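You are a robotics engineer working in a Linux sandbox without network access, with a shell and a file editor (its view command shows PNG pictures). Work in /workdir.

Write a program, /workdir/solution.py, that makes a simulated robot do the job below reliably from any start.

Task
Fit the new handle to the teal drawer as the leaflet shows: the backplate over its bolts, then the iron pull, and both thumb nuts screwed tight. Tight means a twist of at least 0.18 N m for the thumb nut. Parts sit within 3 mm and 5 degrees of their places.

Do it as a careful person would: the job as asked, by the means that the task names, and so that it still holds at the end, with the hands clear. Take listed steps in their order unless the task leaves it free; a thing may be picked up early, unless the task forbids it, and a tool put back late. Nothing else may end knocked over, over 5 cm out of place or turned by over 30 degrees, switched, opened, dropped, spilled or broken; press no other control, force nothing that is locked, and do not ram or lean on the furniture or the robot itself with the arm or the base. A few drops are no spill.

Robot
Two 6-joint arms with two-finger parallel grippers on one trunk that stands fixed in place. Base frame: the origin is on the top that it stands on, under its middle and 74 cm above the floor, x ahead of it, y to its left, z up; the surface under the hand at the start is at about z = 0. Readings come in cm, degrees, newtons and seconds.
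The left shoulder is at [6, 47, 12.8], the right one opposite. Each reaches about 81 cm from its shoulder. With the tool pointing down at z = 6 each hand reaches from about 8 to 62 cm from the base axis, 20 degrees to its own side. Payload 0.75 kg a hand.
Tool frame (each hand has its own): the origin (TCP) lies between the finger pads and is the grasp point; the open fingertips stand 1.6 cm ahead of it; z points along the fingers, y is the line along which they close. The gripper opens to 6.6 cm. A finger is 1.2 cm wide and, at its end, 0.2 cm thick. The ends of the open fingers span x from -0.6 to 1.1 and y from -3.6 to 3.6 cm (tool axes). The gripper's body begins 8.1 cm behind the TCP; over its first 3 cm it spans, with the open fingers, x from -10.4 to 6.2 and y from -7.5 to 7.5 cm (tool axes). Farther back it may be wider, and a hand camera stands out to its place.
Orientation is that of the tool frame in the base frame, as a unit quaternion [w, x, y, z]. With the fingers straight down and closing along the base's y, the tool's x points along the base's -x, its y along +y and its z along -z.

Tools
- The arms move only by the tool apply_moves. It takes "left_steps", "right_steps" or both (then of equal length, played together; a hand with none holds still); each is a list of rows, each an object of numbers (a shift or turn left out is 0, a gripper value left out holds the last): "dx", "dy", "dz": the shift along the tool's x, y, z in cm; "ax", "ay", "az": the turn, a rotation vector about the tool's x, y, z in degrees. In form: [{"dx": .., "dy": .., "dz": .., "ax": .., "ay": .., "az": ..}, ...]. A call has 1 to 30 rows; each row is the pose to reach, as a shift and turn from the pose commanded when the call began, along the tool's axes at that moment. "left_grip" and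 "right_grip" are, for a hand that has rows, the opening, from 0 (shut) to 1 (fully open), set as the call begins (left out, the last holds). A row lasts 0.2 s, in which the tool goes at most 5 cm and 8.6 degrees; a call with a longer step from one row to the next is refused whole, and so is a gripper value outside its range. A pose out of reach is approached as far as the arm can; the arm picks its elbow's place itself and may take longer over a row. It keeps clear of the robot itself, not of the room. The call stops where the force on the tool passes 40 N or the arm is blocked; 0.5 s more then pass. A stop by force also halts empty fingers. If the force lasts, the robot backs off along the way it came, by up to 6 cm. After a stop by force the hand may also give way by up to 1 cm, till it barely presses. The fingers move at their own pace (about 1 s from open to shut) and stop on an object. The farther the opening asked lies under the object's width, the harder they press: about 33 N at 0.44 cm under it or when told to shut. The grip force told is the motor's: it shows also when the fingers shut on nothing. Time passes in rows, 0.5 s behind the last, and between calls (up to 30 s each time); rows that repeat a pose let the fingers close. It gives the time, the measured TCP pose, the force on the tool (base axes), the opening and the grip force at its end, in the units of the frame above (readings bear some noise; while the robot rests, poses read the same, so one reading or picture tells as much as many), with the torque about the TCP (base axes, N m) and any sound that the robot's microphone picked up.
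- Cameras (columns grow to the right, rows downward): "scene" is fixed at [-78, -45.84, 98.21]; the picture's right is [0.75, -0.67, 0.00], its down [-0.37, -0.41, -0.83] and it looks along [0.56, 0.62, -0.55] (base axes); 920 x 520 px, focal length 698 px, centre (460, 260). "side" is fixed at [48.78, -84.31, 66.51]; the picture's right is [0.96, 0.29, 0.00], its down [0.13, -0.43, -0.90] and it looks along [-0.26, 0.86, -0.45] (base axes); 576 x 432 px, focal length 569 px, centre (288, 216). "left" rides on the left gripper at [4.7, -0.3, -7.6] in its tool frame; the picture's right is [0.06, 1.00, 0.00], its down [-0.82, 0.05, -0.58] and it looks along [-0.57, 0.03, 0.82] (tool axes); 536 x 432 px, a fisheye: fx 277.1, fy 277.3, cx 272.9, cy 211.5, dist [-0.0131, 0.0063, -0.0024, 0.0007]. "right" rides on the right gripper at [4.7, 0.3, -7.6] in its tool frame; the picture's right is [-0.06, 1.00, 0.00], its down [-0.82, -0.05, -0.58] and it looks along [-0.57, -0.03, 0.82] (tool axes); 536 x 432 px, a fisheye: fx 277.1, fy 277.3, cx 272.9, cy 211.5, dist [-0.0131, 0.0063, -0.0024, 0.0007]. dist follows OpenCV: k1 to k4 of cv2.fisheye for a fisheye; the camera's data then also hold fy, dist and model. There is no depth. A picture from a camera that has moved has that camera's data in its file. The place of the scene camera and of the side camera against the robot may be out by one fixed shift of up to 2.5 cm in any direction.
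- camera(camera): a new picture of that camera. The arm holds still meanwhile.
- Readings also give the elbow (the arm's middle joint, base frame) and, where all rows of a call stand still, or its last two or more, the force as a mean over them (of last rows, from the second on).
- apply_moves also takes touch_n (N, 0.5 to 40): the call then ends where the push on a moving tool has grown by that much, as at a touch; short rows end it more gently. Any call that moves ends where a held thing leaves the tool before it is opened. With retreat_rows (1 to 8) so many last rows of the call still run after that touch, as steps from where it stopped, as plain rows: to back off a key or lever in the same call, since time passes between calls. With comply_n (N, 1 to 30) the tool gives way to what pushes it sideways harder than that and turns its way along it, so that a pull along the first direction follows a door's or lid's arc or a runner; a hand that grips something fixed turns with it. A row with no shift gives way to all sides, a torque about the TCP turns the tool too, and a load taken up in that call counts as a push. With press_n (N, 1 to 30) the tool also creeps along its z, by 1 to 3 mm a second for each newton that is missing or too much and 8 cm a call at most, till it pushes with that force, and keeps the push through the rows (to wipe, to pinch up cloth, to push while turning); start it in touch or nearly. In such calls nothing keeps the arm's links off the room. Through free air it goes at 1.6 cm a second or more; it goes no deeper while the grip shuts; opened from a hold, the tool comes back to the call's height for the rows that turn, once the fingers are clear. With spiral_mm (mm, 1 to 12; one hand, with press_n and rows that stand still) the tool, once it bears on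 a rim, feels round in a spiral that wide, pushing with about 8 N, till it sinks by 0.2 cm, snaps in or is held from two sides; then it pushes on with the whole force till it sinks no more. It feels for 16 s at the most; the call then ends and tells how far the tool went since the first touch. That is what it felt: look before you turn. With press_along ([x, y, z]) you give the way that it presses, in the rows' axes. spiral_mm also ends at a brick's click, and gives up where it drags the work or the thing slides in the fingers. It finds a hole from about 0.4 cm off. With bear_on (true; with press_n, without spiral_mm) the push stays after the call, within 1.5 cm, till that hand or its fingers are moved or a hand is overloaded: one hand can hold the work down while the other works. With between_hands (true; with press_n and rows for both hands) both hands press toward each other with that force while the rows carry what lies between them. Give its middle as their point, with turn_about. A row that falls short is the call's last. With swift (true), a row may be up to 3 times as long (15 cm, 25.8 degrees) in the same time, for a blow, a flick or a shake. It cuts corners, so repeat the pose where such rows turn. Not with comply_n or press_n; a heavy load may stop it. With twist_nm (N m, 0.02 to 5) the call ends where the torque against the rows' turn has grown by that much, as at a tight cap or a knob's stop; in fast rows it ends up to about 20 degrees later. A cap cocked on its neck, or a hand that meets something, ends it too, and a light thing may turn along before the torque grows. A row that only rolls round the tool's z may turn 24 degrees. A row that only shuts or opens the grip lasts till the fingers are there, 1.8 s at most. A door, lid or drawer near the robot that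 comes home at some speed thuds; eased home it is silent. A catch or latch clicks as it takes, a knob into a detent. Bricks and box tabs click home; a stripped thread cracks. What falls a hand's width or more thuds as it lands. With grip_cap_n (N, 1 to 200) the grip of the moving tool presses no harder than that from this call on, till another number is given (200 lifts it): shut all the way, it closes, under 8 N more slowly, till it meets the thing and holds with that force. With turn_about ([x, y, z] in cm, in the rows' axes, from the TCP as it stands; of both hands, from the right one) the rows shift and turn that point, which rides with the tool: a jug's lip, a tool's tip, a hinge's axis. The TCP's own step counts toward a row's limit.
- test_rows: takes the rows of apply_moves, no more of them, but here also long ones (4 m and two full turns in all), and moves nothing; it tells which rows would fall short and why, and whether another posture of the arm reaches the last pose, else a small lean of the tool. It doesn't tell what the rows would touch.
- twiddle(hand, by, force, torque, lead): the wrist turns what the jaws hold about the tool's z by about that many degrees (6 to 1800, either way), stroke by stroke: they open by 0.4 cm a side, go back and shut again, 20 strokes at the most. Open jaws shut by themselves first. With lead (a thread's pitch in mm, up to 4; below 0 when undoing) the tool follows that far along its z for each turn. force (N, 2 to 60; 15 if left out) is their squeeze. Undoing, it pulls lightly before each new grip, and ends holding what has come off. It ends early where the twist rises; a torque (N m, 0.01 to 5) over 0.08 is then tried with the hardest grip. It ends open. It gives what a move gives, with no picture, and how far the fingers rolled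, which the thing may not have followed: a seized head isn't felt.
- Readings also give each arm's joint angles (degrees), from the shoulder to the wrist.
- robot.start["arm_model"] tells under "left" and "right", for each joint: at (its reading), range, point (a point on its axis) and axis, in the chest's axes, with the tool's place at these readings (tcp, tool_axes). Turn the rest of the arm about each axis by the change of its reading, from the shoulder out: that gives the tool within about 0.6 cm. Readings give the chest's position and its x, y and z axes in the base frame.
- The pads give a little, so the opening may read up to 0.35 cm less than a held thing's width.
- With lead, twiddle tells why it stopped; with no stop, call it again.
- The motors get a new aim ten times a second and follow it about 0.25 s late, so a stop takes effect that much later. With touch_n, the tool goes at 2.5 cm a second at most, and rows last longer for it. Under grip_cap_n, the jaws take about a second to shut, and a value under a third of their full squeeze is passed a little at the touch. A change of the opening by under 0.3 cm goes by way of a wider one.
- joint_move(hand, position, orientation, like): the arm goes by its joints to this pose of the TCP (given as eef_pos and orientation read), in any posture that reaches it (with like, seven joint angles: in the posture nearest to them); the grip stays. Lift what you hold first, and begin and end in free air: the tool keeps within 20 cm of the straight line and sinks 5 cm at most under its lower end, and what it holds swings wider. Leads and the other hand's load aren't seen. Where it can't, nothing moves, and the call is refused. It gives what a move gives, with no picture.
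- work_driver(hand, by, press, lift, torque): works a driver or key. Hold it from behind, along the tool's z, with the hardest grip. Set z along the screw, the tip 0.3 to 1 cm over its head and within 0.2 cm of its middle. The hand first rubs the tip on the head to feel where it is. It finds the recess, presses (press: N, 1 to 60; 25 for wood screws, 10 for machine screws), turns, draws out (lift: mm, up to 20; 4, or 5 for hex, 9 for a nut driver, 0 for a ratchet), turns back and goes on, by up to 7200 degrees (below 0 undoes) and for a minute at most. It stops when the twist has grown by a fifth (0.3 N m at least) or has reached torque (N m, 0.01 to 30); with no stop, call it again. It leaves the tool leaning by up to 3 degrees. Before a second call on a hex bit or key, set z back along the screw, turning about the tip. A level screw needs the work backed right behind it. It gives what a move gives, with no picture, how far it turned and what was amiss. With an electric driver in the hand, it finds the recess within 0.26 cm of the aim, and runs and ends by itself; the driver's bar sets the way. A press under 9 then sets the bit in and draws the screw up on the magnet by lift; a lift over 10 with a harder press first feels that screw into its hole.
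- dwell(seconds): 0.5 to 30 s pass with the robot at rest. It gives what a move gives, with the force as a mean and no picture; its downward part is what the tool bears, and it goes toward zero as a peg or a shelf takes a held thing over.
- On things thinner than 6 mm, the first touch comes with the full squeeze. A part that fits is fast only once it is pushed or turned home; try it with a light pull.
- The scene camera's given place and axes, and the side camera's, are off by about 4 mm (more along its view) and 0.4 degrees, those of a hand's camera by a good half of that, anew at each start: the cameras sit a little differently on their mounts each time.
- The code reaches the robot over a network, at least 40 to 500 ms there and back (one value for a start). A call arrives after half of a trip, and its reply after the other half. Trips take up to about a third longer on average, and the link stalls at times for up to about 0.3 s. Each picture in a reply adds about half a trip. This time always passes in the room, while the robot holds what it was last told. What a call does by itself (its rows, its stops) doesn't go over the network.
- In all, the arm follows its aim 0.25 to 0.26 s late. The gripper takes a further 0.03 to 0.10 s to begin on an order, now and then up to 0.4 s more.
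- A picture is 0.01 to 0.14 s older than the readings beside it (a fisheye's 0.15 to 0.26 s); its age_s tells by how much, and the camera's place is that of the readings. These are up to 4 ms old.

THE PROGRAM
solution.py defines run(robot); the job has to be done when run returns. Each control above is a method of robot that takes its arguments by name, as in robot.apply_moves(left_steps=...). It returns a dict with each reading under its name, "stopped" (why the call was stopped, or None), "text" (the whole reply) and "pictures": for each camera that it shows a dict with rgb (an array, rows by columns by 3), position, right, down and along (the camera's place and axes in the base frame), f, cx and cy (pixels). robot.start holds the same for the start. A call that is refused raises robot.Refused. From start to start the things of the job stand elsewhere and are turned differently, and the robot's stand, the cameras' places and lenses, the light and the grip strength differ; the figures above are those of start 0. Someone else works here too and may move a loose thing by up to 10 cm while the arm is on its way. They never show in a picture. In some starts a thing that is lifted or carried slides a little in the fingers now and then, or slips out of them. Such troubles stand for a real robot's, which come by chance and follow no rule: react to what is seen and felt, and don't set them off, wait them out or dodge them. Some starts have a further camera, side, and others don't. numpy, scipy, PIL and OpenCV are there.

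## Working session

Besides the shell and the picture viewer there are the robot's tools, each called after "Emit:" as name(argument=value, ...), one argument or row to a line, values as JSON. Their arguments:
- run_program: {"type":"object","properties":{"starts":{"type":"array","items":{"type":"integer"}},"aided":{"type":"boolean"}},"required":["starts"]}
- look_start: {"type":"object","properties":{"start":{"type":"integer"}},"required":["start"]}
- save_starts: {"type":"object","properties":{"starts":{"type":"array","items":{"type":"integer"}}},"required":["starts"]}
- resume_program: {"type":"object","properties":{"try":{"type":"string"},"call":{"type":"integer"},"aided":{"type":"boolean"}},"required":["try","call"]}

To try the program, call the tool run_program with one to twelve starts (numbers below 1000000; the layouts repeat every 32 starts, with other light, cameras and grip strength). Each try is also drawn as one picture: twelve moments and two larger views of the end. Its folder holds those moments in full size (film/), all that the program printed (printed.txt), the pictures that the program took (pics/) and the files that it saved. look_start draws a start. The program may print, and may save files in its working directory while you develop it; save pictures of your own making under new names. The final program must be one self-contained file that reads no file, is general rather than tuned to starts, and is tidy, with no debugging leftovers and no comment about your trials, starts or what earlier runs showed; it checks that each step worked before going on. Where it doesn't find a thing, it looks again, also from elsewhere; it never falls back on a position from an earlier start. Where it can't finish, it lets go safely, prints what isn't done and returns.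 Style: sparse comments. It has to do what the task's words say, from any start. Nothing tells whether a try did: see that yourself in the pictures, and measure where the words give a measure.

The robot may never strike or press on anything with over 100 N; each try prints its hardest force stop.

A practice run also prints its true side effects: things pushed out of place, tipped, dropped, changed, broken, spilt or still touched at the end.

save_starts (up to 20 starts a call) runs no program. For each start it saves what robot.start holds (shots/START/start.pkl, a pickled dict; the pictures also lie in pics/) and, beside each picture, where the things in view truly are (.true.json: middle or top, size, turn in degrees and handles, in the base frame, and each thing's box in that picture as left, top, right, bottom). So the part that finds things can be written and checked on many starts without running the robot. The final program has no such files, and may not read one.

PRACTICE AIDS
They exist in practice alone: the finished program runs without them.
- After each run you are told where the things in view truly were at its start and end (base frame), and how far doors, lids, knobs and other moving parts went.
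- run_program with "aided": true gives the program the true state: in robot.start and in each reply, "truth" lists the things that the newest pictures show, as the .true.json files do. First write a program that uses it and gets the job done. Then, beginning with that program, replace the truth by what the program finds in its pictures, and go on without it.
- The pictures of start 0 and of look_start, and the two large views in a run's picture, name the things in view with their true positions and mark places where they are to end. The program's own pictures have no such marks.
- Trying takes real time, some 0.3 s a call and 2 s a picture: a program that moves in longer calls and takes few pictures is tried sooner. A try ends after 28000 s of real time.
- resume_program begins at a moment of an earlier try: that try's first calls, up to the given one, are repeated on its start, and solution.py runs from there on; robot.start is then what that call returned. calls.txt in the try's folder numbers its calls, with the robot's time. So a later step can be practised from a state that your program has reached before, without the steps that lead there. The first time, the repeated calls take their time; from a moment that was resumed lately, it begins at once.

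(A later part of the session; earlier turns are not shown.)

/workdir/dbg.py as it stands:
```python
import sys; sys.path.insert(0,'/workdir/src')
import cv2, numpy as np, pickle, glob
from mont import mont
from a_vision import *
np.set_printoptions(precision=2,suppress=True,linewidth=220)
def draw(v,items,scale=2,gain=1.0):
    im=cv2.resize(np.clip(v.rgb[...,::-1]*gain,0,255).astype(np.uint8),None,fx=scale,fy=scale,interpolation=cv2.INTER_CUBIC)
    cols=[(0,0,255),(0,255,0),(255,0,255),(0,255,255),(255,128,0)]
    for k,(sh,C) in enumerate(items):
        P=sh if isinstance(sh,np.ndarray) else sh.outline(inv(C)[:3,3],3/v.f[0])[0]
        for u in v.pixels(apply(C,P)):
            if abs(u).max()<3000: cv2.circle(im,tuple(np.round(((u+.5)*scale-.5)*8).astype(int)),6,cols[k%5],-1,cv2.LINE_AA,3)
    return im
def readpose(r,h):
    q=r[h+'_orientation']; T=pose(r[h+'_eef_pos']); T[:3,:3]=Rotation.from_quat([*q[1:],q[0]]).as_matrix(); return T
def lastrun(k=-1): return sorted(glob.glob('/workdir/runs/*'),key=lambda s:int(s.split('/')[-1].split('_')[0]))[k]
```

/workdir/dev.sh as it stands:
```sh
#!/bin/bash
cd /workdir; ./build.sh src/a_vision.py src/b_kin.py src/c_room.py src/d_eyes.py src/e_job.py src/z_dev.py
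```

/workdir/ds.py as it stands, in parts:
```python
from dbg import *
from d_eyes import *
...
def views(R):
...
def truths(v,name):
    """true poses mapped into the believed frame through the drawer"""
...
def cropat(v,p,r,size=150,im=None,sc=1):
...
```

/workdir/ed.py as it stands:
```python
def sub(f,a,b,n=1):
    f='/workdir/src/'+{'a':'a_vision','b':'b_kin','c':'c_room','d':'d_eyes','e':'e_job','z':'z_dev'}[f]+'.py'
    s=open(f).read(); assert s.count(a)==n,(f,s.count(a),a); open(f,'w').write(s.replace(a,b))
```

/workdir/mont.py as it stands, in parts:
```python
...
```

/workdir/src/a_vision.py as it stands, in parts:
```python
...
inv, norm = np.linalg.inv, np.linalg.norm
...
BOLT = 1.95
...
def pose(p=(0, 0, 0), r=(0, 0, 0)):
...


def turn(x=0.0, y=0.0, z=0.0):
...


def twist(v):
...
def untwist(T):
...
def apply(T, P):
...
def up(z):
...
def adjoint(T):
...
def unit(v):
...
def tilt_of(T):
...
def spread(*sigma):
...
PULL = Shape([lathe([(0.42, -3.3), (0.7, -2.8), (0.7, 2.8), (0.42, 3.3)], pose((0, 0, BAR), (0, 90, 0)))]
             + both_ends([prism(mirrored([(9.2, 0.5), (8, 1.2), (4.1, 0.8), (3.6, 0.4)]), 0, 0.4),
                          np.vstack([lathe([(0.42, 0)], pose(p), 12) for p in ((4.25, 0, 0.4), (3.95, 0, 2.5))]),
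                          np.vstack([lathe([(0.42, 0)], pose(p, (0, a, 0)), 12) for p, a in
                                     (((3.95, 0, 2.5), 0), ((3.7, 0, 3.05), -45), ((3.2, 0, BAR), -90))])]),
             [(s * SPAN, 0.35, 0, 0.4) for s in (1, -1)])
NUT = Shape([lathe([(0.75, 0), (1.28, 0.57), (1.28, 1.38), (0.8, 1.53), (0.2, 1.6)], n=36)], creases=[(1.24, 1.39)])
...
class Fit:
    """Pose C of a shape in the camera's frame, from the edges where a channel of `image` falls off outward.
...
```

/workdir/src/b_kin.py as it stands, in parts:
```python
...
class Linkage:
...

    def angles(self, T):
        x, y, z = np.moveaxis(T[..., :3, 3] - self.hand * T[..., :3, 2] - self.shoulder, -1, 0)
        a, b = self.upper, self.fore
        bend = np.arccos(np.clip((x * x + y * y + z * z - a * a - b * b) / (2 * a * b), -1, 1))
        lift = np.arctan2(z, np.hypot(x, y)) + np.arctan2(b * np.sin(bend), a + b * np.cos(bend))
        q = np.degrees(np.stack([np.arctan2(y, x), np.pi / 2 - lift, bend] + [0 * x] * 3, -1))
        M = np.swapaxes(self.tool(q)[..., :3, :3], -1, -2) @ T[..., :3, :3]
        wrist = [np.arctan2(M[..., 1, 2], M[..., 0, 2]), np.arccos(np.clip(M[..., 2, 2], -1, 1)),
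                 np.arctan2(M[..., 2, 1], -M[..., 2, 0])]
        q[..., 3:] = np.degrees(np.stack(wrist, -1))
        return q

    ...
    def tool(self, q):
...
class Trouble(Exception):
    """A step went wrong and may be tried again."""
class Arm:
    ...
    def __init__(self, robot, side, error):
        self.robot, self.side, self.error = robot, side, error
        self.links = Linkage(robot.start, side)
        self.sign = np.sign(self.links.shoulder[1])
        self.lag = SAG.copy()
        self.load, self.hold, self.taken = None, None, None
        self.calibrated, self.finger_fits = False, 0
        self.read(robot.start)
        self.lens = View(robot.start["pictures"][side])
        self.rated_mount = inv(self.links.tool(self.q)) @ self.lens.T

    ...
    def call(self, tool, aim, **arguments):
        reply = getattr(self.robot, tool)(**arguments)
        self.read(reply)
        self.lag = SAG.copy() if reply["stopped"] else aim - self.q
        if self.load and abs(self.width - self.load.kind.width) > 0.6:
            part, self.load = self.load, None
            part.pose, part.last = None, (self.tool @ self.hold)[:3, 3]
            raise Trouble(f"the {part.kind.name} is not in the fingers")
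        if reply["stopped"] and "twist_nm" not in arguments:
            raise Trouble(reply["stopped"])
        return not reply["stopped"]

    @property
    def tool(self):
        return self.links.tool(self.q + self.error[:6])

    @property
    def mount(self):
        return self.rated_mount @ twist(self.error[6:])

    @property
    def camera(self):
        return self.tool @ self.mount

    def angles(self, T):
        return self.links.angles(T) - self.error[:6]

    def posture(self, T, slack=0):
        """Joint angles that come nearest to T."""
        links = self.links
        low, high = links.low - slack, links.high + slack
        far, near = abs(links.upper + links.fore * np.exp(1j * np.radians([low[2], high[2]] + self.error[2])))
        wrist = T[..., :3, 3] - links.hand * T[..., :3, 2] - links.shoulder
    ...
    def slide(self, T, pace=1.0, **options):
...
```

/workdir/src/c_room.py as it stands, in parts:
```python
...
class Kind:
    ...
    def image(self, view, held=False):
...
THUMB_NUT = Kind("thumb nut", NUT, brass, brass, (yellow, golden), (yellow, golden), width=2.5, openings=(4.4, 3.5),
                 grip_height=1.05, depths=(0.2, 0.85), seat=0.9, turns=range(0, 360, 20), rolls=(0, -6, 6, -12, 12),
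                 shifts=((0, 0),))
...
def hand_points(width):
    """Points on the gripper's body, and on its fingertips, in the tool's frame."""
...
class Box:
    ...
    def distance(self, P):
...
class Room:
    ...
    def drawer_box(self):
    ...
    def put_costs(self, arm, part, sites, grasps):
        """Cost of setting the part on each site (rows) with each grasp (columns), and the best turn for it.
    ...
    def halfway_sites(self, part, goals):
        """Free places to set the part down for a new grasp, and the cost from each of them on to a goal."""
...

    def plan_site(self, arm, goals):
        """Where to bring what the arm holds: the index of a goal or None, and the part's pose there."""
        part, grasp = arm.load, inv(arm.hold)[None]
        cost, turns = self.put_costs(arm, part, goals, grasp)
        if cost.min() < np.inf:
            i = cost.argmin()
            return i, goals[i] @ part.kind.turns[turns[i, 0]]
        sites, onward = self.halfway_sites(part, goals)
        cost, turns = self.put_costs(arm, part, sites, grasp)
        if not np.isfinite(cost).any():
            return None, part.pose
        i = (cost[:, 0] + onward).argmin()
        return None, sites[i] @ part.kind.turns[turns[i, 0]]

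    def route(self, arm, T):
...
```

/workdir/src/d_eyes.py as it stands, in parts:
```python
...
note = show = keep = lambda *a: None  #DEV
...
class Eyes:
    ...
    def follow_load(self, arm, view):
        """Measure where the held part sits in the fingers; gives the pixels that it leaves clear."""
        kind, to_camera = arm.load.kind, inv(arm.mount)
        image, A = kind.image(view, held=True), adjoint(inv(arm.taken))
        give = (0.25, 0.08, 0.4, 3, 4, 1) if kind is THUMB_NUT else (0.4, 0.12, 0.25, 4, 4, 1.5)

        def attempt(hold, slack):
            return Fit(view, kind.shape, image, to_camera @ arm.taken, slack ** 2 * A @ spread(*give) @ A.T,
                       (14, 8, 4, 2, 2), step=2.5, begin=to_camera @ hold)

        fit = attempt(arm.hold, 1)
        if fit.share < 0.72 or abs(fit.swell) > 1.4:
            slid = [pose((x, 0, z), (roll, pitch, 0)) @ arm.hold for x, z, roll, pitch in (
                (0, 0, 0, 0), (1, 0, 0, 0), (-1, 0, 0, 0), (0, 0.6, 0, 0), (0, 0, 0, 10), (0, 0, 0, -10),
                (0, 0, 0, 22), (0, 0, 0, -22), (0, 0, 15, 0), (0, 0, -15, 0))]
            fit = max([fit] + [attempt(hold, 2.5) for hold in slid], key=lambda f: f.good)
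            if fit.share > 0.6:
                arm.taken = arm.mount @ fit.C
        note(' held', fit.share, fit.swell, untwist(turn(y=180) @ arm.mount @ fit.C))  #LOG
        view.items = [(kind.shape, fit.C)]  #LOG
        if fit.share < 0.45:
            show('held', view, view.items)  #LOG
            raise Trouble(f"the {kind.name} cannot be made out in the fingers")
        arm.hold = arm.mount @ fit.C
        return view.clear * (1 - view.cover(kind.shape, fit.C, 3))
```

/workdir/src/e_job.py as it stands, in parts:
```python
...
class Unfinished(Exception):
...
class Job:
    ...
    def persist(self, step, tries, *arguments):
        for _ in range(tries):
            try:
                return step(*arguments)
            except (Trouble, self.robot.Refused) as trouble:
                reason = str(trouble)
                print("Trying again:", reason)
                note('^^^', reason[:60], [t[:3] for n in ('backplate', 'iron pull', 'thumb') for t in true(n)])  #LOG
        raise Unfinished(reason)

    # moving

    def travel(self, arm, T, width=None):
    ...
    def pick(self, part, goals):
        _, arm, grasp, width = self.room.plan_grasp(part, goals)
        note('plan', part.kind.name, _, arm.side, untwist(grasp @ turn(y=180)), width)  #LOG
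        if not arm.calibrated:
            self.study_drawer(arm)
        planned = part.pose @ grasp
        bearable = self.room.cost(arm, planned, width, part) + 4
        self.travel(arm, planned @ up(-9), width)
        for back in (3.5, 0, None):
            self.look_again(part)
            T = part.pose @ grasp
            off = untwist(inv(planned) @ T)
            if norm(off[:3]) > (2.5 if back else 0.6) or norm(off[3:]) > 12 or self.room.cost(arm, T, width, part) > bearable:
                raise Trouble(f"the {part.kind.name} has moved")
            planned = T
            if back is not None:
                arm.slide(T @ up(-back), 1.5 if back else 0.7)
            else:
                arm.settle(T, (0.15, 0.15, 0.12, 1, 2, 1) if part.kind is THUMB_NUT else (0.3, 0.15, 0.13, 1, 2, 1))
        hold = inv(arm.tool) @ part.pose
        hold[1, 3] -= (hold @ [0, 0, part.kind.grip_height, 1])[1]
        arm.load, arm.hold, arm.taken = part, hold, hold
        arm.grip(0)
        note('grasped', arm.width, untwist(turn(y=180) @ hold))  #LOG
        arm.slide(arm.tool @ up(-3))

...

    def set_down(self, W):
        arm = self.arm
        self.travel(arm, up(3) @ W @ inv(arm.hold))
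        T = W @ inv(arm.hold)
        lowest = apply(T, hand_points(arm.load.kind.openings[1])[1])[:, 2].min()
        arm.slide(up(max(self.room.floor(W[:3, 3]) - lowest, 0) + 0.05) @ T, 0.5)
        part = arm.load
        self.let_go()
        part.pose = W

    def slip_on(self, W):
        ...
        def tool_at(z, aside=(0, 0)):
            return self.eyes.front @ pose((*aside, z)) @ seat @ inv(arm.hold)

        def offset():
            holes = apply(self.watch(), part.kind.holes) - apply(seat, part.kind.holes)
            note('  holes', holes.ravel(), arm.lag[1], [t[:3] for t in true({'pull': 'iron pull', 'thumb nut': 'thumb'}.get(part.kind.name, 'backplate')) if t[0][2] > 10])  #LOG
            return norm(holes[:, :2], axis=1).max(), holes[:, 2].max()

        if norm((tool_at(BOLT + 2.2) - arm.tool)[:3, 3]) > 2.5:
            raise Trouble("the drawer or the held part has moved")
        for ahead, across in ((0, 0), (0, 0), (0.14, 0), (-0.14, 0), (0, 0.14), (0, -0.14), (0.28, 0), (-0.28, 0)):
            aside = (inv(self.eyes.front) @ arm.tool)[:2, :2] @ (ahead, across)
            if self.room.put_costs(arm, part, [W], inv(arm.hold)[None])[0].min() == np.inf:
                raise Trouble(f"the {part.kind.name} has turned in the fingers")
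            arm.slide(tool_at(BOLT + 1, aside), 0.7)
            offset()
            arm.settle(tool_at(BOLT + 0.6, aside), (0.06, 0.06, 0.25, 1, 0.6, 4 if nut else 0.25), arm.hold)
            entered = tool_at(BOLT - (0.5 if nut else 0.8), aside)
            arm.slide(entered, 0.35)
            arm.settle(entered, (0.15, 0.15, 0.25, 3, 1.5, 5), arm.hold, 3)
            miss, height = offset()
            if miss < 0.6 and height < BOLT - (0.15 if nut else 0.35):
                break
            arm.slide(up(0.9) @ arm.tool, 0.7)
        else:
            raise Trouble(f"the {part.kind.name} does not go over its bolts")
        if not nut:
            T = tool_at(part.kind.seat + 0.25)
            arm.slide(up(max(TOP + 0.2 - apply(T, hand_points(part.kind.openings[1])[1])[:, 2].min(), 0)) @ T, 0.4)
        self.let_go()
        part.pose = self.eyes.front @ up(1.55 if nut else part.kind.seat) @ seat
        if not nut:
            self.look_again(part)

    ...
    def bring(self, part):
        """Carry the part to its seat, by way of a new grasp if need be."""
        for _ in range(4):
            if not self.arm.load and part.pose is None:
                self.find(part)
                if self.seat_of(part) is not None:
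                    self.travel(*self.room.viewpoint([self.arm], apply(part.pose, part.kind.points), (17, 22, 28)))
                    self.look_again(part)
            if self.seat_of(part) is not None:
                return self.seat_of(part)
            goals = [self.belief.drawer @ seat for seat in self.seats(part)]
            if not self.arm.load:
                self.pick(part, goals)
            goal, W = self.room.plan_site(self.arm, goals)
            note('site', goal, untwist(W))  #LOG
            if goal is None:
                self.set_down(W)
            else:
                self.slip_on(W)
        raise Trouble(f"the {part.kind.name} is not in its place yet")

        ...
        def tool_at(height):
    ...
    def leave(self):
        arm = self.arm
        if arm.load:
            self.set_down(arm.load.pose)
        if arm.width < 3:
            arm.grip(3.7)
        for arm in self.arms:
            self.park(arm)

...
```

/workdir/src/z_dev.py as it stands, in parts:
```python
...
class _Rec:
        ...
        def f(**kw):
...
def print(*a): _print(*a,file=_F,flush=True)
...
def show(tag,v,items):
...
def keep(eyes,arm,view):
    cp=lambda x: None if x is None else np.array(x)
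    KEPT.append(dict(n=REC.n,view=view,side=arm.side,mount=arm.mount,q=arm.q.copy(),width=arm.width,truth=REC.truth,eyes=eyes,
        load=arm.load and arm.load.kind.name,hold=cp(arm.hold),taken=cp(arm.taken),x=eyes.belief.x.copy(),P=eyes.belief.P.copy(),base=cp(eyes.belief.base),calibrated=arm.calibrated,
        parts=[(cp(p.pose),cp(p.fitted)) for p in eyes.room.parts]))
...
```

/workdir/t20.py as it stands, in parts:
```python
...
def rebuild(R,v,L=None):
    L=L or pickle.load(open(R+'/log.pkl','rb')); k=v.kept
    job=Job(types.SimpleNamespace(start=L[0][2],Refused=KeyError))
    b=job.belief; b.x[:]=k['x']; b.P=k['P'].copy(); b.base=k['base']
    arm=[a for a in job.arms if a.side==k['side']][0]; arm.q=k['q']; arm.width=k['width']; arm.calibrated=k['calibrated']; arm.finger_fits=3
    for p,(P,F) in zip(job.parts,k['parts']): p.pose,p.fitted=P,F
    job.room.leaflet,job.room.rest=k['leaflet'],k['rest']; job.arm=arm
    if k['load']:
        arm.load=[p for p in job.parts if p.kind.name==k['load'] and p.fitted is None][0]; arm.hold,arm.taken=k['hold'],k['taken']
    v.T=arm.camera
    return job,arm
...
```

```bash
cd /workdir && cat rd.py cm.py | head -40; python3 rd.py 4 53 63 left; R=runs/023_start4; python3 mont.py v/a.png 3 0.65 $R/d053*part* $R/d059*drawer* $R/d062*drawer* $R/d076*drawer* $R/d092*drawer* $R/d113*drawer*
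```

```text
import sys,pickle,glob
from dbg import *
R=sorted(glob.glob(f'runs/*_start{sys.argv[1]}'))[-1]; a,b=int(sys.argv[2]),int(sys.argv[3]); h=sys.argv[4] if len(sys.argv)>4 else 'left'
L=pickle.load(open(R+'/log.pkl','rb'))
for i in range(a,min(b+1,len(L))):
    n,k,r=L[i]
    if n=='camera': continue
    print(i,n[:5],{x:(len(v) if 'steps' in x else round(v,2) if isinstance(v,float) else v) for x,v in k.items()},r[h+'_eef_pos'],'j6',r[h+'_joint angles'][6],'F',r[h+'_wrist_force'],'M',r[h+'_torque'],'w',r[h+'_gripper_width'],r[h+'_grip_force'])
import sys,cv2,glob
from mont import mont
# cm.py cols x0 y0 x1 y1 scale files
cols=int(sys.argv[1]); x0,y0,x1,y1=map(int,sys.argv[2:6]); sc=float(sys.argv[6]); fs=sys.argv[7:]
mont([cv2.imread(f)[y0:y1,x0:x1] for f in fs],cols,'v/a.png',sc,[f.split('/')[1][:3]+' '+f.split('/')[-1] for f in fs])
54 apply {'grip_cap_n': 200, 'left_steps': 3, 'left_grip': 0.0} [22.67, 45.32, 3.04] j6 48.6 F [0.0, 0.6, 1.7] M [0.02, 0.1, 0.07] w 1.2 33.2
55 apply {'left_steps': 7} [22.64, 44.0, 5.69] j6 47.6 F [0.1, 0.5, -8.3] M [-0.08, -0.21, -0.04] w 1.2 33.8
56 apply {'left_steps': 13} [31.97, 26.76, 24.22] j6 9.0 F [-5.5, 5.9, -6.6] M [-0.11, -0.1, -0.05] w 1.16 33.2
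57 apply {'left_steps': 13} [30.56, 11.73, 22.07] j6 -8.6 F [5.0, -12.0, 4.3] M [0.32, 0.17, 0.07] w 1.16 32.6
58 dwell {'seconds': 0.5} [30.55, 11.76, 22.06] j6 -8.6 F [4.5, -10.1, 2.5] M [0.23, 0.11, 0.03] w 1.16 33.4
60 apply {'left_steps': 6} [31.18, 12.38, 19.7] j6 -8.8 F [-2.6, 10.7, -6.7] M [-0.24, -0.1, -0.25] w 1.16 33.0
61 dwell {'seconds': 0.5} [31.16, 12.4, 19.74] j6 -8.8 F [-3.6, 9.8, -6.3] M [-0.27, -0.12, -0.21] w 1.16 32.8
63 apply {'left_steps': 5} [30.98, 12.4, 19.53] j6 -9.9 F [-4.6, 14.5, -6.6] M [-0.24, -0.22, -0.29] w 1.16 33.0
```

View /workdir/v/a.png

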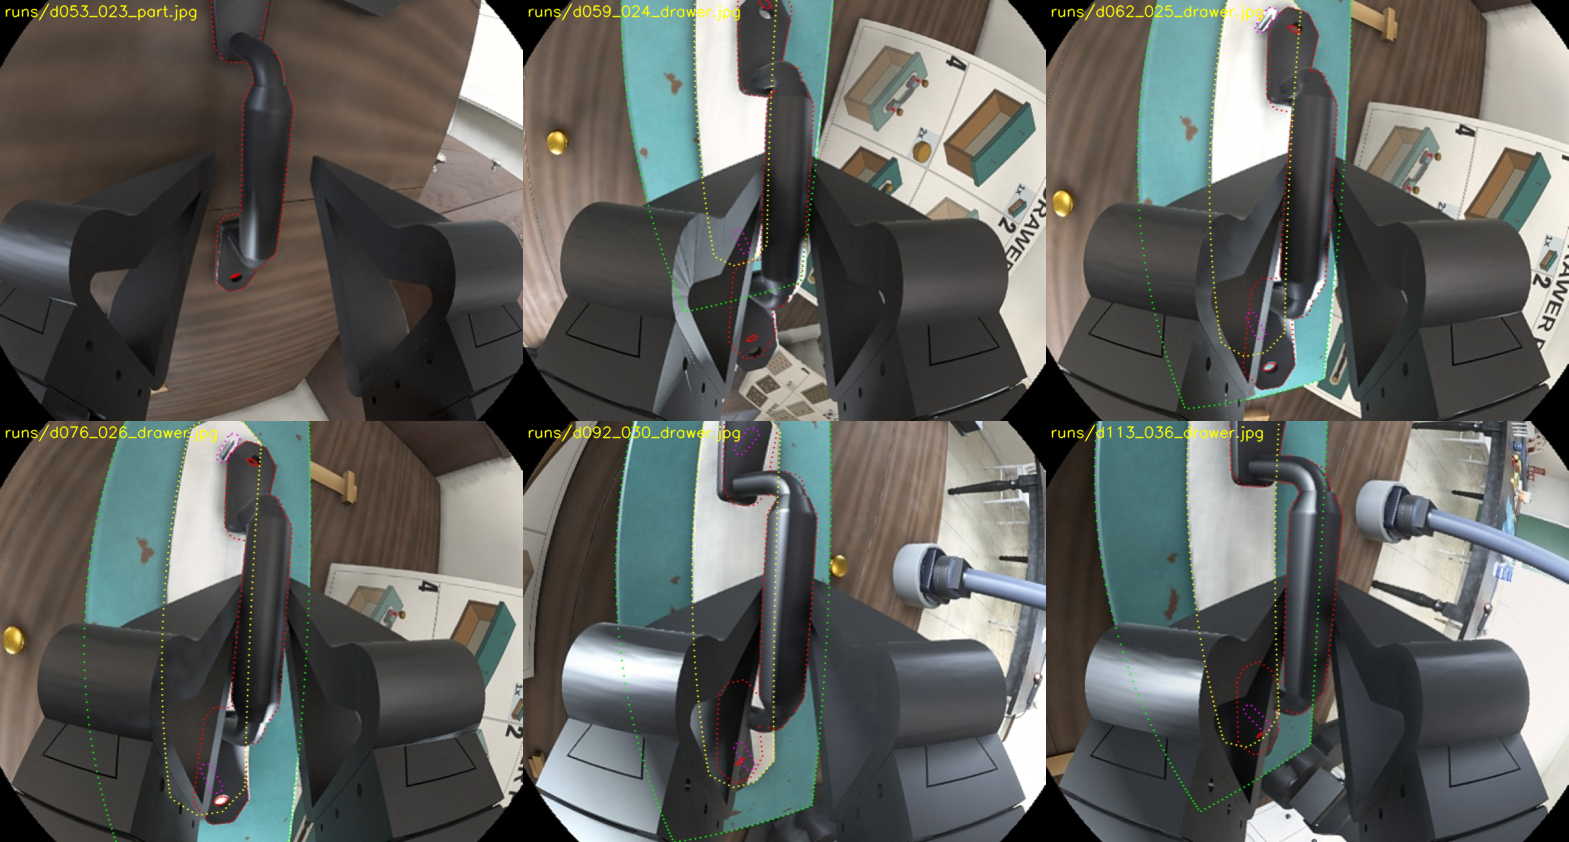

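```bash
cd /workdir && cat > t22.py <<'E'
from t20 import *
R='runs/023_start4'; L=pickle.load(open(R+'/log.pkl','rb')); vs=views(R)
v=[v for v in vs if v.kept['n']==59][0]; job,arm=rebuild(R,v,L)
hold=v.kept['hold']; box=job.room.drawer_box()
for n in (55,56,57):
    T0=readpose(L[n-1][2],'left')
    for r in L[n][1]['left_steps']:
        T=T0@twist([r[k] for k in ('dx','dy','dz','ax','ay','az')]); T=arm.links.tool(arm.links.angles(T)+arm.error[:6])
        P=apply(T@hold,np.vstack(PULL.pieces)); print(n,T[:3,3].round(1),box.distance(P).min().round(1),P[:,2].min().round(1),end=' | ')
    print()
E
python3 t22.py; grep -E 'plan pull|grasped|held' runs/022_start4/notes.txt | sed -n 4,12p; grep -c . runs/023_start4/calls.txt; sed -n '54,58p' runs/023_start4/calls.txt | cut -c1-200
```

```text
55 [23.6 46.   3.7] 16.2 0.2 | 55 [23.6 45.8  4.2] 16.0 0.7 | 55 [23.6 45.6  4.7] 15.8 1.2 | 55 [23.6 45.4  5.1] 15.5 1.6 | 55 [23.6 45.2  5.6] 15.3 2.1 | 55 [23.6 45.   6. ] 15.1 2.5 | 55 [23.6 44.8  6.5] 14.9 3.0 | 
56 [23.1 45.1  5.9] 15.3 2.5 | 56 [23.2 45.1  7.9] 15.3 4.5 | 56 [23.1 45.1  9.9] 15.3 6.6 | 56 [23.1 45.1 11.9] 15.3 8.6 | 56 [23.  45.2 14. ] 15.4 10.6 | 56 [24.8 43.3 15.4] 12.6 12.1 | 56 [26.5 41.4 16.8] 10.0 13.5 | 56 [28.  39.3 18.2] 7.6 14.9 | 56 [29.4 37.1 19.5] 5.7 16.2 | 56 [30.5 34.7 20.8] 4.1 17.5 | 56 [31.4 32.4 22. ] 4.3 18.7 | 56 [32.2 29.9 23.2] 5.3 19.9 | 56 [32.7 27.4 24.3] 6.2 21.0 | 
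57 [33.  25.  25.5] 7.3 22.2 | 57 [33.1 22.5 26.5] 8.3 23.2 | 57 [33.  19.9 27.4] 9.2 24.1 | 57 [32.7 17.4 28.3] 10.0 25.0 | 57 [32.1 14.9 29.1] 10.8 25.8 | 57 [31.4 12.5 29.8] 11.6 26.5 | 57 [31.3 12.6 28.1] 9.8 24.8 | 57 [31.2 12.8 26.3] 8.0 22.9 | 57 [31.3 12.8 24.4] 6.0 21.0 | 57 [31.3 12.8 22.4] 4.0 19.0 | 57 [31.3 12.8 22.4] 4.0 19.0 | 57 [31.3 12.8 22.4] 4.0 19.0 | 57 [31.3 12.8 22.4] 4.0 19.0 | 
40  held 0.98 0.07 [-0.11 -0.   -1.17  0.05  0.65 -0.02]
45 plan pull 3.12 left [ 0.25 -0.04  3.35 24.   -0.   -0.  ] 3.6
51 plan pull 0.96 left [ 0.25 -0.05  3.49 12.   -0.   -0.  ] 3.6
61 grasped 1.3 [ -0.41  -0.71  -3.37 -12.53   0.23  -0.33]
66  held 0.76 0.67 [ -0.27  -0.63  -3.15 -11.02  -1.26  -0.08]
69  held 0.8 0.64 [ -0.27  -0.63  -3.15 -10.99  -1.34  -0.07]
79  held 0.8 0.83 [ -0.24  -0.87  -3.09 -15.28  -1.76  -0.15]
100 grasped 2.46 [-0.24  0.   -1.67 -0.29 -0.56 80.11]
104  held 0.83 0.06 [-0.26  0.02 -1.59 -0.12 -1.92 80.14]
530
54 104.1 s apply_moves
55 106.4 s apply_moves
56 110.1 s apply_moves
57 113.7 s apply_moves
58 115.2 s dwell
```

```bash
cd /workdir && python3 - <<'E'
from ed import sub
sub('b',"""        self.load, self.hold, self.taken = None, None, None
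        self.calibrated, self.finger_fits = False, 0
""","""        self.load, self.hold, self.taken, self.settled = None, None, None, None
        self.calibrated, self.finger_fits, self.knocks = False, 0, 0
""")
sub('b',"""        if reply["stopped"] and "twist_nm" not in arguments:
""","""        if reply["stopped"] and "twist_nm" not in arguments:
            self.knocks += 1
""")
sub('b',"""    def angles(self, T):
        return self.links.angles(T) - self.error[:6]
""","""    @property
    def askew(self):
        return tilt_of(inv(self.taken) @ self.hold) > 12

    def eased_hold(self, share):
        \"\"\"The hold, with this share of the load's tilt in the fingers undone.\"\"\"
        pivot = pose(apply(self.hold, [*apply(inv(self.hold), (0.25, 0, 0.5))[:2], self.load.kind.grip_height]))
        axis = unit(np.cross(self.hold[:3, 2], self.taken[:3, 2]))
        return pivot @ pose(r=share * tilt_of(inv(self.taken) @ self.hold) * axis) @ inv(pivot) @ self.hold

    def angles(self, T):
        return self.links.angles(T) - self.error[:6]
""")
sub('c',"""    def plan_site(self, arm, goals):
        \"\"\"Where to bring what the arm holds: the index of a goal or None, and the part's pose there.\"\"\"
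        part, grasp = arm.load, inv(arm.hold)[None]
        cost, turns = self.put_costs(arm, part, goals, grasp)
        if cost.min() < np.inf:
            i = cost.argmin()
            return i, goals[i] @ part.kind.turns[turns[i, 0]]
        sites, onward = self.halfway_sites(part, goals)
        cost, turns = self.put_costs(arm, part, sites, grasp)
        if not np.isfinite(cost).any():
            return None, part.pose
        i = (cost[:, 0] + onward).argmin()
        return None, sites[i] @ part.kind.turns[turns[i, 0]]
""","""    def best_site(self, arm, hold, sites, onward=0):
        cost, turns = self.put_costs(arm, arm.load, sites, inv(hold)[None])
        i = (cost[:, 0] + onward).argmin()
        return sites[i] @ arm.load.kind.turns[turns[i, 0]] if cost[i, 0] < np.inf else None

    def plan_set_down(self, arm, goals):
        \"\"\"Poses of load and tool for a new grasp; what tilt the arm cannot make up for, the table will level.\"\"\"
        part = arm.load
        sites, onward = self.halfway_sites(part, goals)
        for hold in map(arm.eased_hold, (0, 0.35, 0.7, 1)):
            W = self.best_site(arm, hold, [*sites, part.pose], np.r_[onward, 10 if arm.askew else 100])
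            if W is not None:
                return W, W @ inv(hold)
        return part.pose, part.pose @ inv(hold)
""")
sub('d',"""        image, A = kind.image(view, held=True), adjoint(inv(arm.taken))
        give = (0.25, 0.08, 0.4, 3, 4, 1) if kind is THUMB_NUT else (0.4, 0.12, 0.25, 4, 4, 1.5)

        def attempt(hold, slack):
            return Fit(view, kind.shape, image, to_camera @ arm.taken, slack ** 2 * A @ spread(*give) @ A.T,
                       (14, 8, 4, 2, 2), step=2.5, begin=to_camera @ hold)

        fit = attempt(arm.hold, 1)
        if fit.share < 0.72 or abs(fit.swell) > 1.4:
            slid = [pose((x, 0, z), (roll, pitch, 0)) @ arm.hold for x, z, roll, pitch in (
                (0, 0, 0, 0), (1, 0, 0, 0), (-1, 0, 0, 0), (0, 0.6, 0, 0), (0, 0, 0, 10), (0, 0, 0, -10),
                (0, 0, 0, 22), (0, 0, 0, -22), (0, 0, 15, 0), (0, 0, -15, 0))]
            fit = max([fit] + [attempt(hold, 2.5) for hold in slid], key=lambda f: f.good)
            if fit.share > 0.6:
                arm.taken = arm.mount @ fit.C
""","""        image = kind.image(view, held=True)
        give = (0.25, 0.08, 0.4, 3, 4, 1) if kind is THUMB_NUT else (0.4, 0.12, 0.25, 4, 4, 1.5)

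        def attempt(about, begin, slack):
            A = adjoint(inv(about)) * [slack, 1, slack, slack, slack, 1]
            return Fit(view, kind.shape, image, to_camera @ about, A @ spread(*give) @ A.T, (14, 8, 4, 2, 2),
                       step=2.5, begin=to_camera @ begin)

        fit = attempt(arm.settled, arm.hold, 1)
        if fit.share < 0.78 or abs(fit.swell) > 1.4:
            slides = [pose(p) for p in ((0, 0, 0), (1, 0, 0), (-1, 0, 0), (0, 0, 0.6))]
            slides += [turn(x=a) for a in (15, -15)] + [turn(y=s * a) for a in (10, 20, 30, 42) for s in (1, -1)]
            other = max((attempt(T @ arm.hold, T @ arm.hold, 2) for T in slides), key=lambda f: f.good)
            other = attempt(arm.mount @ other.C, arm.mount @ other.C, 2)
            if other.good > 1.06 * fit.good + 2 and other.share > 0.55:
                fit, arm.settled = other, arm.mount @ other.C
""")
sub('e',"""        arm.load, arm.hold, arm.taken = part, hold, hold
""","""        arm.load, arm.hold, arm.taken, arm.settled = part, hold, hold, hold
""")
sub('e',"""    def set_down(self, W):
        arm = self.arm
        self.travel(arm, up(3) @ W @ inv(arm.hold))
        T = W @ inv(arm.hold)
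        lowest = apply(T, hand_points(arm.load.kind.openings[1])[1])[:, 2].min()
        arm.slide(up(max(self.room.floor(W[:3, 3]) - lowest, 0) + 0.05) @ T, 0.5)
        part = arm.load
""","""    def set_down(self, W, T):
        arm, part = self.arm, self.arm.load
        floor = self.room.floor(W[:3, 3])
        self.travel(arm, up(3 + max(floor - apply(T @ arm.hold, part.kind.points)[:, 2].min(), 0)) @ T)
        lowest = apply(T, hand_points(part.kind.openings[1])[1])[:, 2].min()
        arm.slide(up(max(floor - lowest, 0) + 0.05) @ T, 0.5)
""")
sub('e',"""        if norm((tool_at(BOLT + 2.2) - arm.tool)[:3, 3]) > 2.5:
            raise Trouble("the drawer or the held part has moved")
""","""        def check_hold():
            if arm.askew or self.room.cost(arm, W @ inv(arm.hold), part.kind.openings[1], part, (0,)) == np.inf:
                raise Trouble(f"the {part.kind.name} has turned in the fingers")

        if norm((tool_at(BOLT + 2.2) - arm.tool)[:3, 3]) > 2.5:
            raise Trouble("the drawer or the held part has moved")
""")
sub('e',"""            if self.room.put_costs(arm, part, [W], inv(arm.hold)[None])[0].min() == np.inf:
                raise Trouble(f"the {part.kind.name} has turned in the fingers")
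            arm.slide(tool_at(BOLT + 1, aside), 0.7)
            offset()
""","""            check_hold()
            arm.slide(tool_at(BOLT + 1, aside), 0.7)
            offset()
            check_hold()
""")
sub('e',"""            goal, W = self.room.plan_site(self.arm, goals)
            note('site', goal, untwist(W))  #LOG
            if goal is None:
                self.set_down(W)
""","""            W = None if self.arm.askew else self.room.best_site(self.arm, self.arm.hold, goals)
            note('site', W is not None and untwist(W))  #LOG
            if W is None:
                self.set_down(*self.room.plan_set_down(self.arm, goals))
""")
sub('e',"""            self.set_down(arm.load.pose)
""","""            self.set_down(arm.load.pose, arm.load.pose @ inv(arm.eased_hold(1)))
""")
sub('e',"""        raise Unfinished(reason)

    # moving""","""            if sum(arm.knocks for arm in self.arms) > 5:
                raise Unfinished("the hands keep meeting something")
        raise Unfinished(reason)

    # moving""")
sub('z',"taken=cp(arm.taken)","taken=cp(arm.settled)")
E
sed -i "s/arm.hold,arm.taken=k\['hold'\],k\['taken'\]/arm.hold,arm.taken,arm.settled=k['hold'],k['taken'],k['taken']/" t20.py
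cat > t23.py <<'E'
from t20 import *
from multiprocessing import Pool
NAME={'pull':'iron pull','thumb nut':'thumb','backplate':'backplate'}
def one(R):
    L=pickle.load(open(R+'/log.pkl','rb')); rows=[]
    for v in views(R):
        if v.kept['load']:
            job,arm=rebuild(R,v,L); o=[]; d_eyes.note=lambda *a:o.append(a); s0=arm.settled; h0=arm.hold
            try: job.eyes.follow_load(arm,v)
            except Trouble: pass
            W=v.kept['T']@inv(arm.mount)@arm.hold
            t=min(truths(v,NAME[v.kept['load']]),key=lambda t:norm(t[0]-W[:3,3]))
            rows.append((v.name,v.kept['load'],o[0][1],arm.settled is not s0,tilt_of(W),t[2],tilt_of(inv(h0)@arm.hold)))
    return rows
if __name__=='__main__':
    rows=sum(Pool(2).map(one,sorted(sum([glob.glob(f'runs/{a}_*') for a in sys.argv[1:]],[]))),[])
    for k in NAME:
        r=[x for x in rows if x[1]==k]; print(k,len(r),'share',np.percentile([x[2] for x in r],[5,25,50,75]),'tilt err',np.percentile([abs(x[4]-x[5]) for x in r],[50,90,97]))
    for x in rows:
        if x[3] or abs(x[4]-x[5])>5: print(x[0],x[1],'%.2f'%x[2],x[3],'est %.0f true %.0f change %.0f'%x[4:])
E
time python3 t23.py 022 023
```

```text
pull 60 share [0.72 0.79 0.88 0.91] tilt err [0.5  4.12 7.03]
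thumb nut 111 share [0.63 0.8  0.87 0.93] tilt err [ 0.73  4.93 21.1 ]
backplate 39 share [0.96 0.97 0.98 0.98] tilt err [0.29 0.56 0.69]
022/2:358 thumb nut 0.70 False est 0 true 6 change 1
022/2:361 thumb nut 0.70 False est 1 true 6 change 0
022/2:381 thumb nut 0.76 True est 56 true 0 change 56
022/2:395 thumb nut 0.64 True est 20 true 13 change 20
022/2:422 thumb nut 0.85 True est 44 true 14 change 44
022/2:425 thumb nut 0.83 True est 36 true 1 change 36
022/6:232 thumb nut 0.79 True est 12 true 11 change 12
022/6:241 thumb nut 0.79 True est 23 true 16 change 23
023/4:59 pull 0.78 True est 26 true 27 change 26
023/4:62 pull 0.74 True est 10 true 11 change 11
023/4:84 pull 0.28 False est 8 true 20 change 0
023/4:89 pull 0.20 False est 4 true 29 change 0
023/4:92 pull 0.78 True est 15 true 21 change 15
023/4:109 pull 0.80 True est 8 true 9 change 3
023/4:113 pull 0.87 False est 1 true 6 change 1
023/4:120 pull 0.82 False est 2 true 7 change 3
023/4:127 pull 0.72 False est 1 true 7 change 3
023/4:134 pull 0.75 True est 5 true 8 change 6
023/6:100 thumb nut 0.72 True est 14 true 1 change 15
023/6:103 thumb nut 0.75 True est 14 true 2 change 14
023/6:109 thumb nut 0.72 True est 15 true 1 change 15
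023/7:108 thumb nut 0.71 True est 25 true 1 change 25
real	0m21.049s
user	0m27.841s
sys	0m3.885s
```

```bash
cd /workdir && cat > t24.py <<'E'
from t20 import *
ims=[];ims2=[]
for name in sys.argv[1:]:
    a,n=name.split(':'); R='runs/'+a.replace('/','_start')
    v=[v for v in views(R) if v.kept['n']==int(n)][0]; job,arm=rebuild(R,v); h0=arm.hold
    try: job.eyes.follow_load(arm,v)
    except Trouble: pass
    p=(v.T@inv(arm.mount)@h0@up(.8))[:3,3]
    ims.append(cropat(v,p,2.2,260)); ims2.append(cropat(v,p,2.2,260,draw(v,[(NUT,inv(arm.mount)@h0),(NUT,inv(arm.mount)@arm.hold)],2),2))
cv2.imwrite('v/a.png',np.vstack([np.hstack(ims),np.hstack(ims2)]))
E
python3 t24.py 023/6:100 023/7:108 022/2:381 022/2:422 022/2:425 022/6:241
```

```text
(no output)
```

View /workdir/v/a.png

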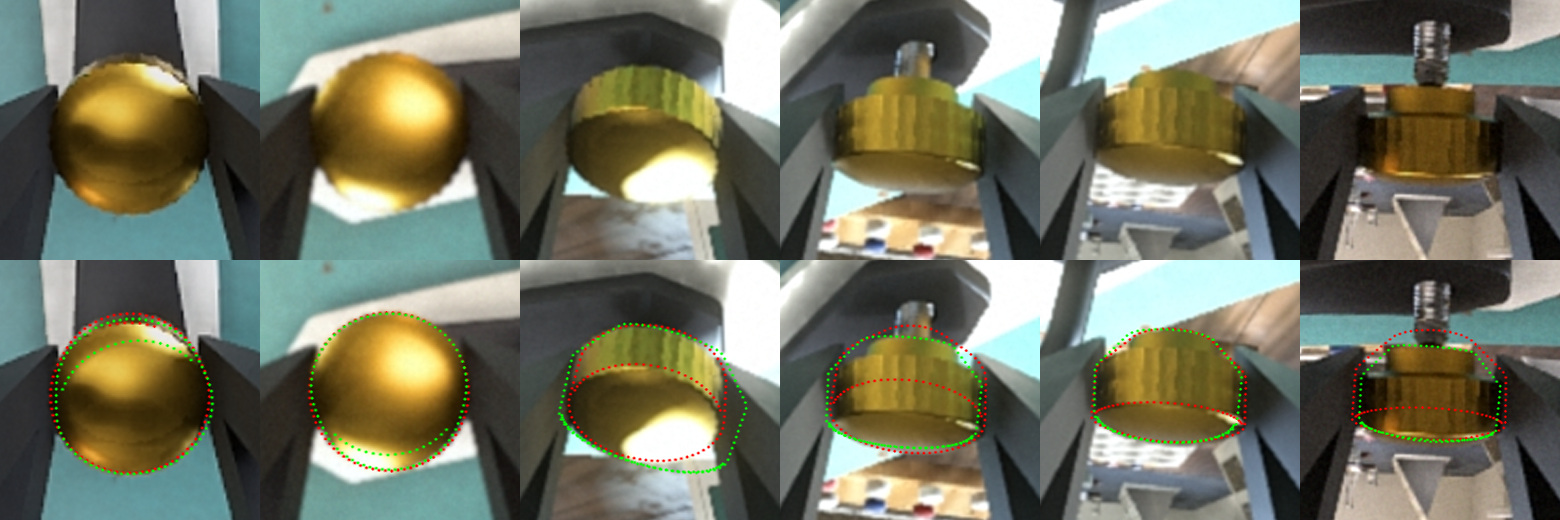

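```bash
cd /workdir && python3 - <<'E'
from ed import sub
sub('d',"""        if fit.share < 0.78 or abs(fit.swell) > 1.4:
""","""        if fit.share < (0.62 if kind is THUMB_NUT else 0.78) or abs(fit.swell) > 1.4:
""")
sub('d',"key=lambda f: f.good)\n            other","key=lambda f: f.good * f.share ** 2)\n            other")
sub('d',"""            if other.good > 1.06 * fit.good + 2 and other.share > 0.55:
""","""            if other.good > (1.3 if kind is THUMB_NUT else 1.07) * fit.good and other.share > max(fit.share, 0.6):
""")
E
python3 t23.py 022 023
```

```text
pull 60 share [0.72 0.79 0.88 0.91] tilt err [0.5  4.12 7.03]
thumb nut 111 share [0.62 0.8  0.87 0.93] tilt err [0.69 3.28 5.66]
backplate 39 share [0.96 0.97 0.98 0.98] tilt err [0.29 0.56 0.69]
022/2:358 thumb nut 0.70 False est 0 true 6 change 1
022/2:361 thumb nut 0.70 False est 1 true 6 change 0
022/2:395 thumb nut 0.50 False est 3 true 13 change 4
022/2:422 thumb nut 0.85 True est 44 true 14 change 44
022/6:241 thumb nut 0.79 True est 23 true 16 change 23
023/4:59 pull 0.78 True est 26 true 27 change 26
023/4:62 pull 0.74 True est 10 true 11 change 11
023/4:84 pull 0.28 False est 8 true 20 change 0
023/4:89 pull 0.20 False est 4 true 29 change 0
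023/4:92 pull 0.78 True est 15 true 21 change 15
023/4:109 pull 0.80 True est 8 true 9 change 3
023/4:113 pull 0.87 False est 1 true 6 change 1
023/4:120 pull 0.82 False est 2 true 7 change 3
023/4:127 pull 0.72 False est 1 true 7 change 3
023/4:134 pull 0.75 True est 5 true 8 change 6
```

```bash
cd /workdir && python3 - <<'E'
from ed import sub
sub('b',"""    @property
    def askew(self):
        return tilt_of(inv(self.taken) @ self.hold) > 12

""","")
sub('b',"""self.calibrated, self.finger_fits, self.knocks = False, 0, 0""","""self.calibrated, self.askew, self.finger_fits, self.knocks = False, False, 0, 0""")
sub('d',"""        if fit.share < 0.45:
            show(""","""        arm.askew = fit.share < 0.45 or tilt_of(inv(arm.taken) @ arm.mount @ fit.C) > 12
        if fit.share < 0.45:
            show(""")
sub('e',"""arm.load, arm.hold, arm.taken, arm.settled = part, hold, hold, hold
""","""arm.load, arm.askew = part, False
        arm.hold = arm.taken = arm.settled = hold
""")
sub('e',"""        else:
            raise Trouble(f"the {part.kind.name} does not go over its bolts")""","""        else:
            arm.askew = True
            raise Trouble(f"the {part.kind.name} does not go over its bolts")""")
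E
./dev.sh && echo ok
```

```text
ok
```

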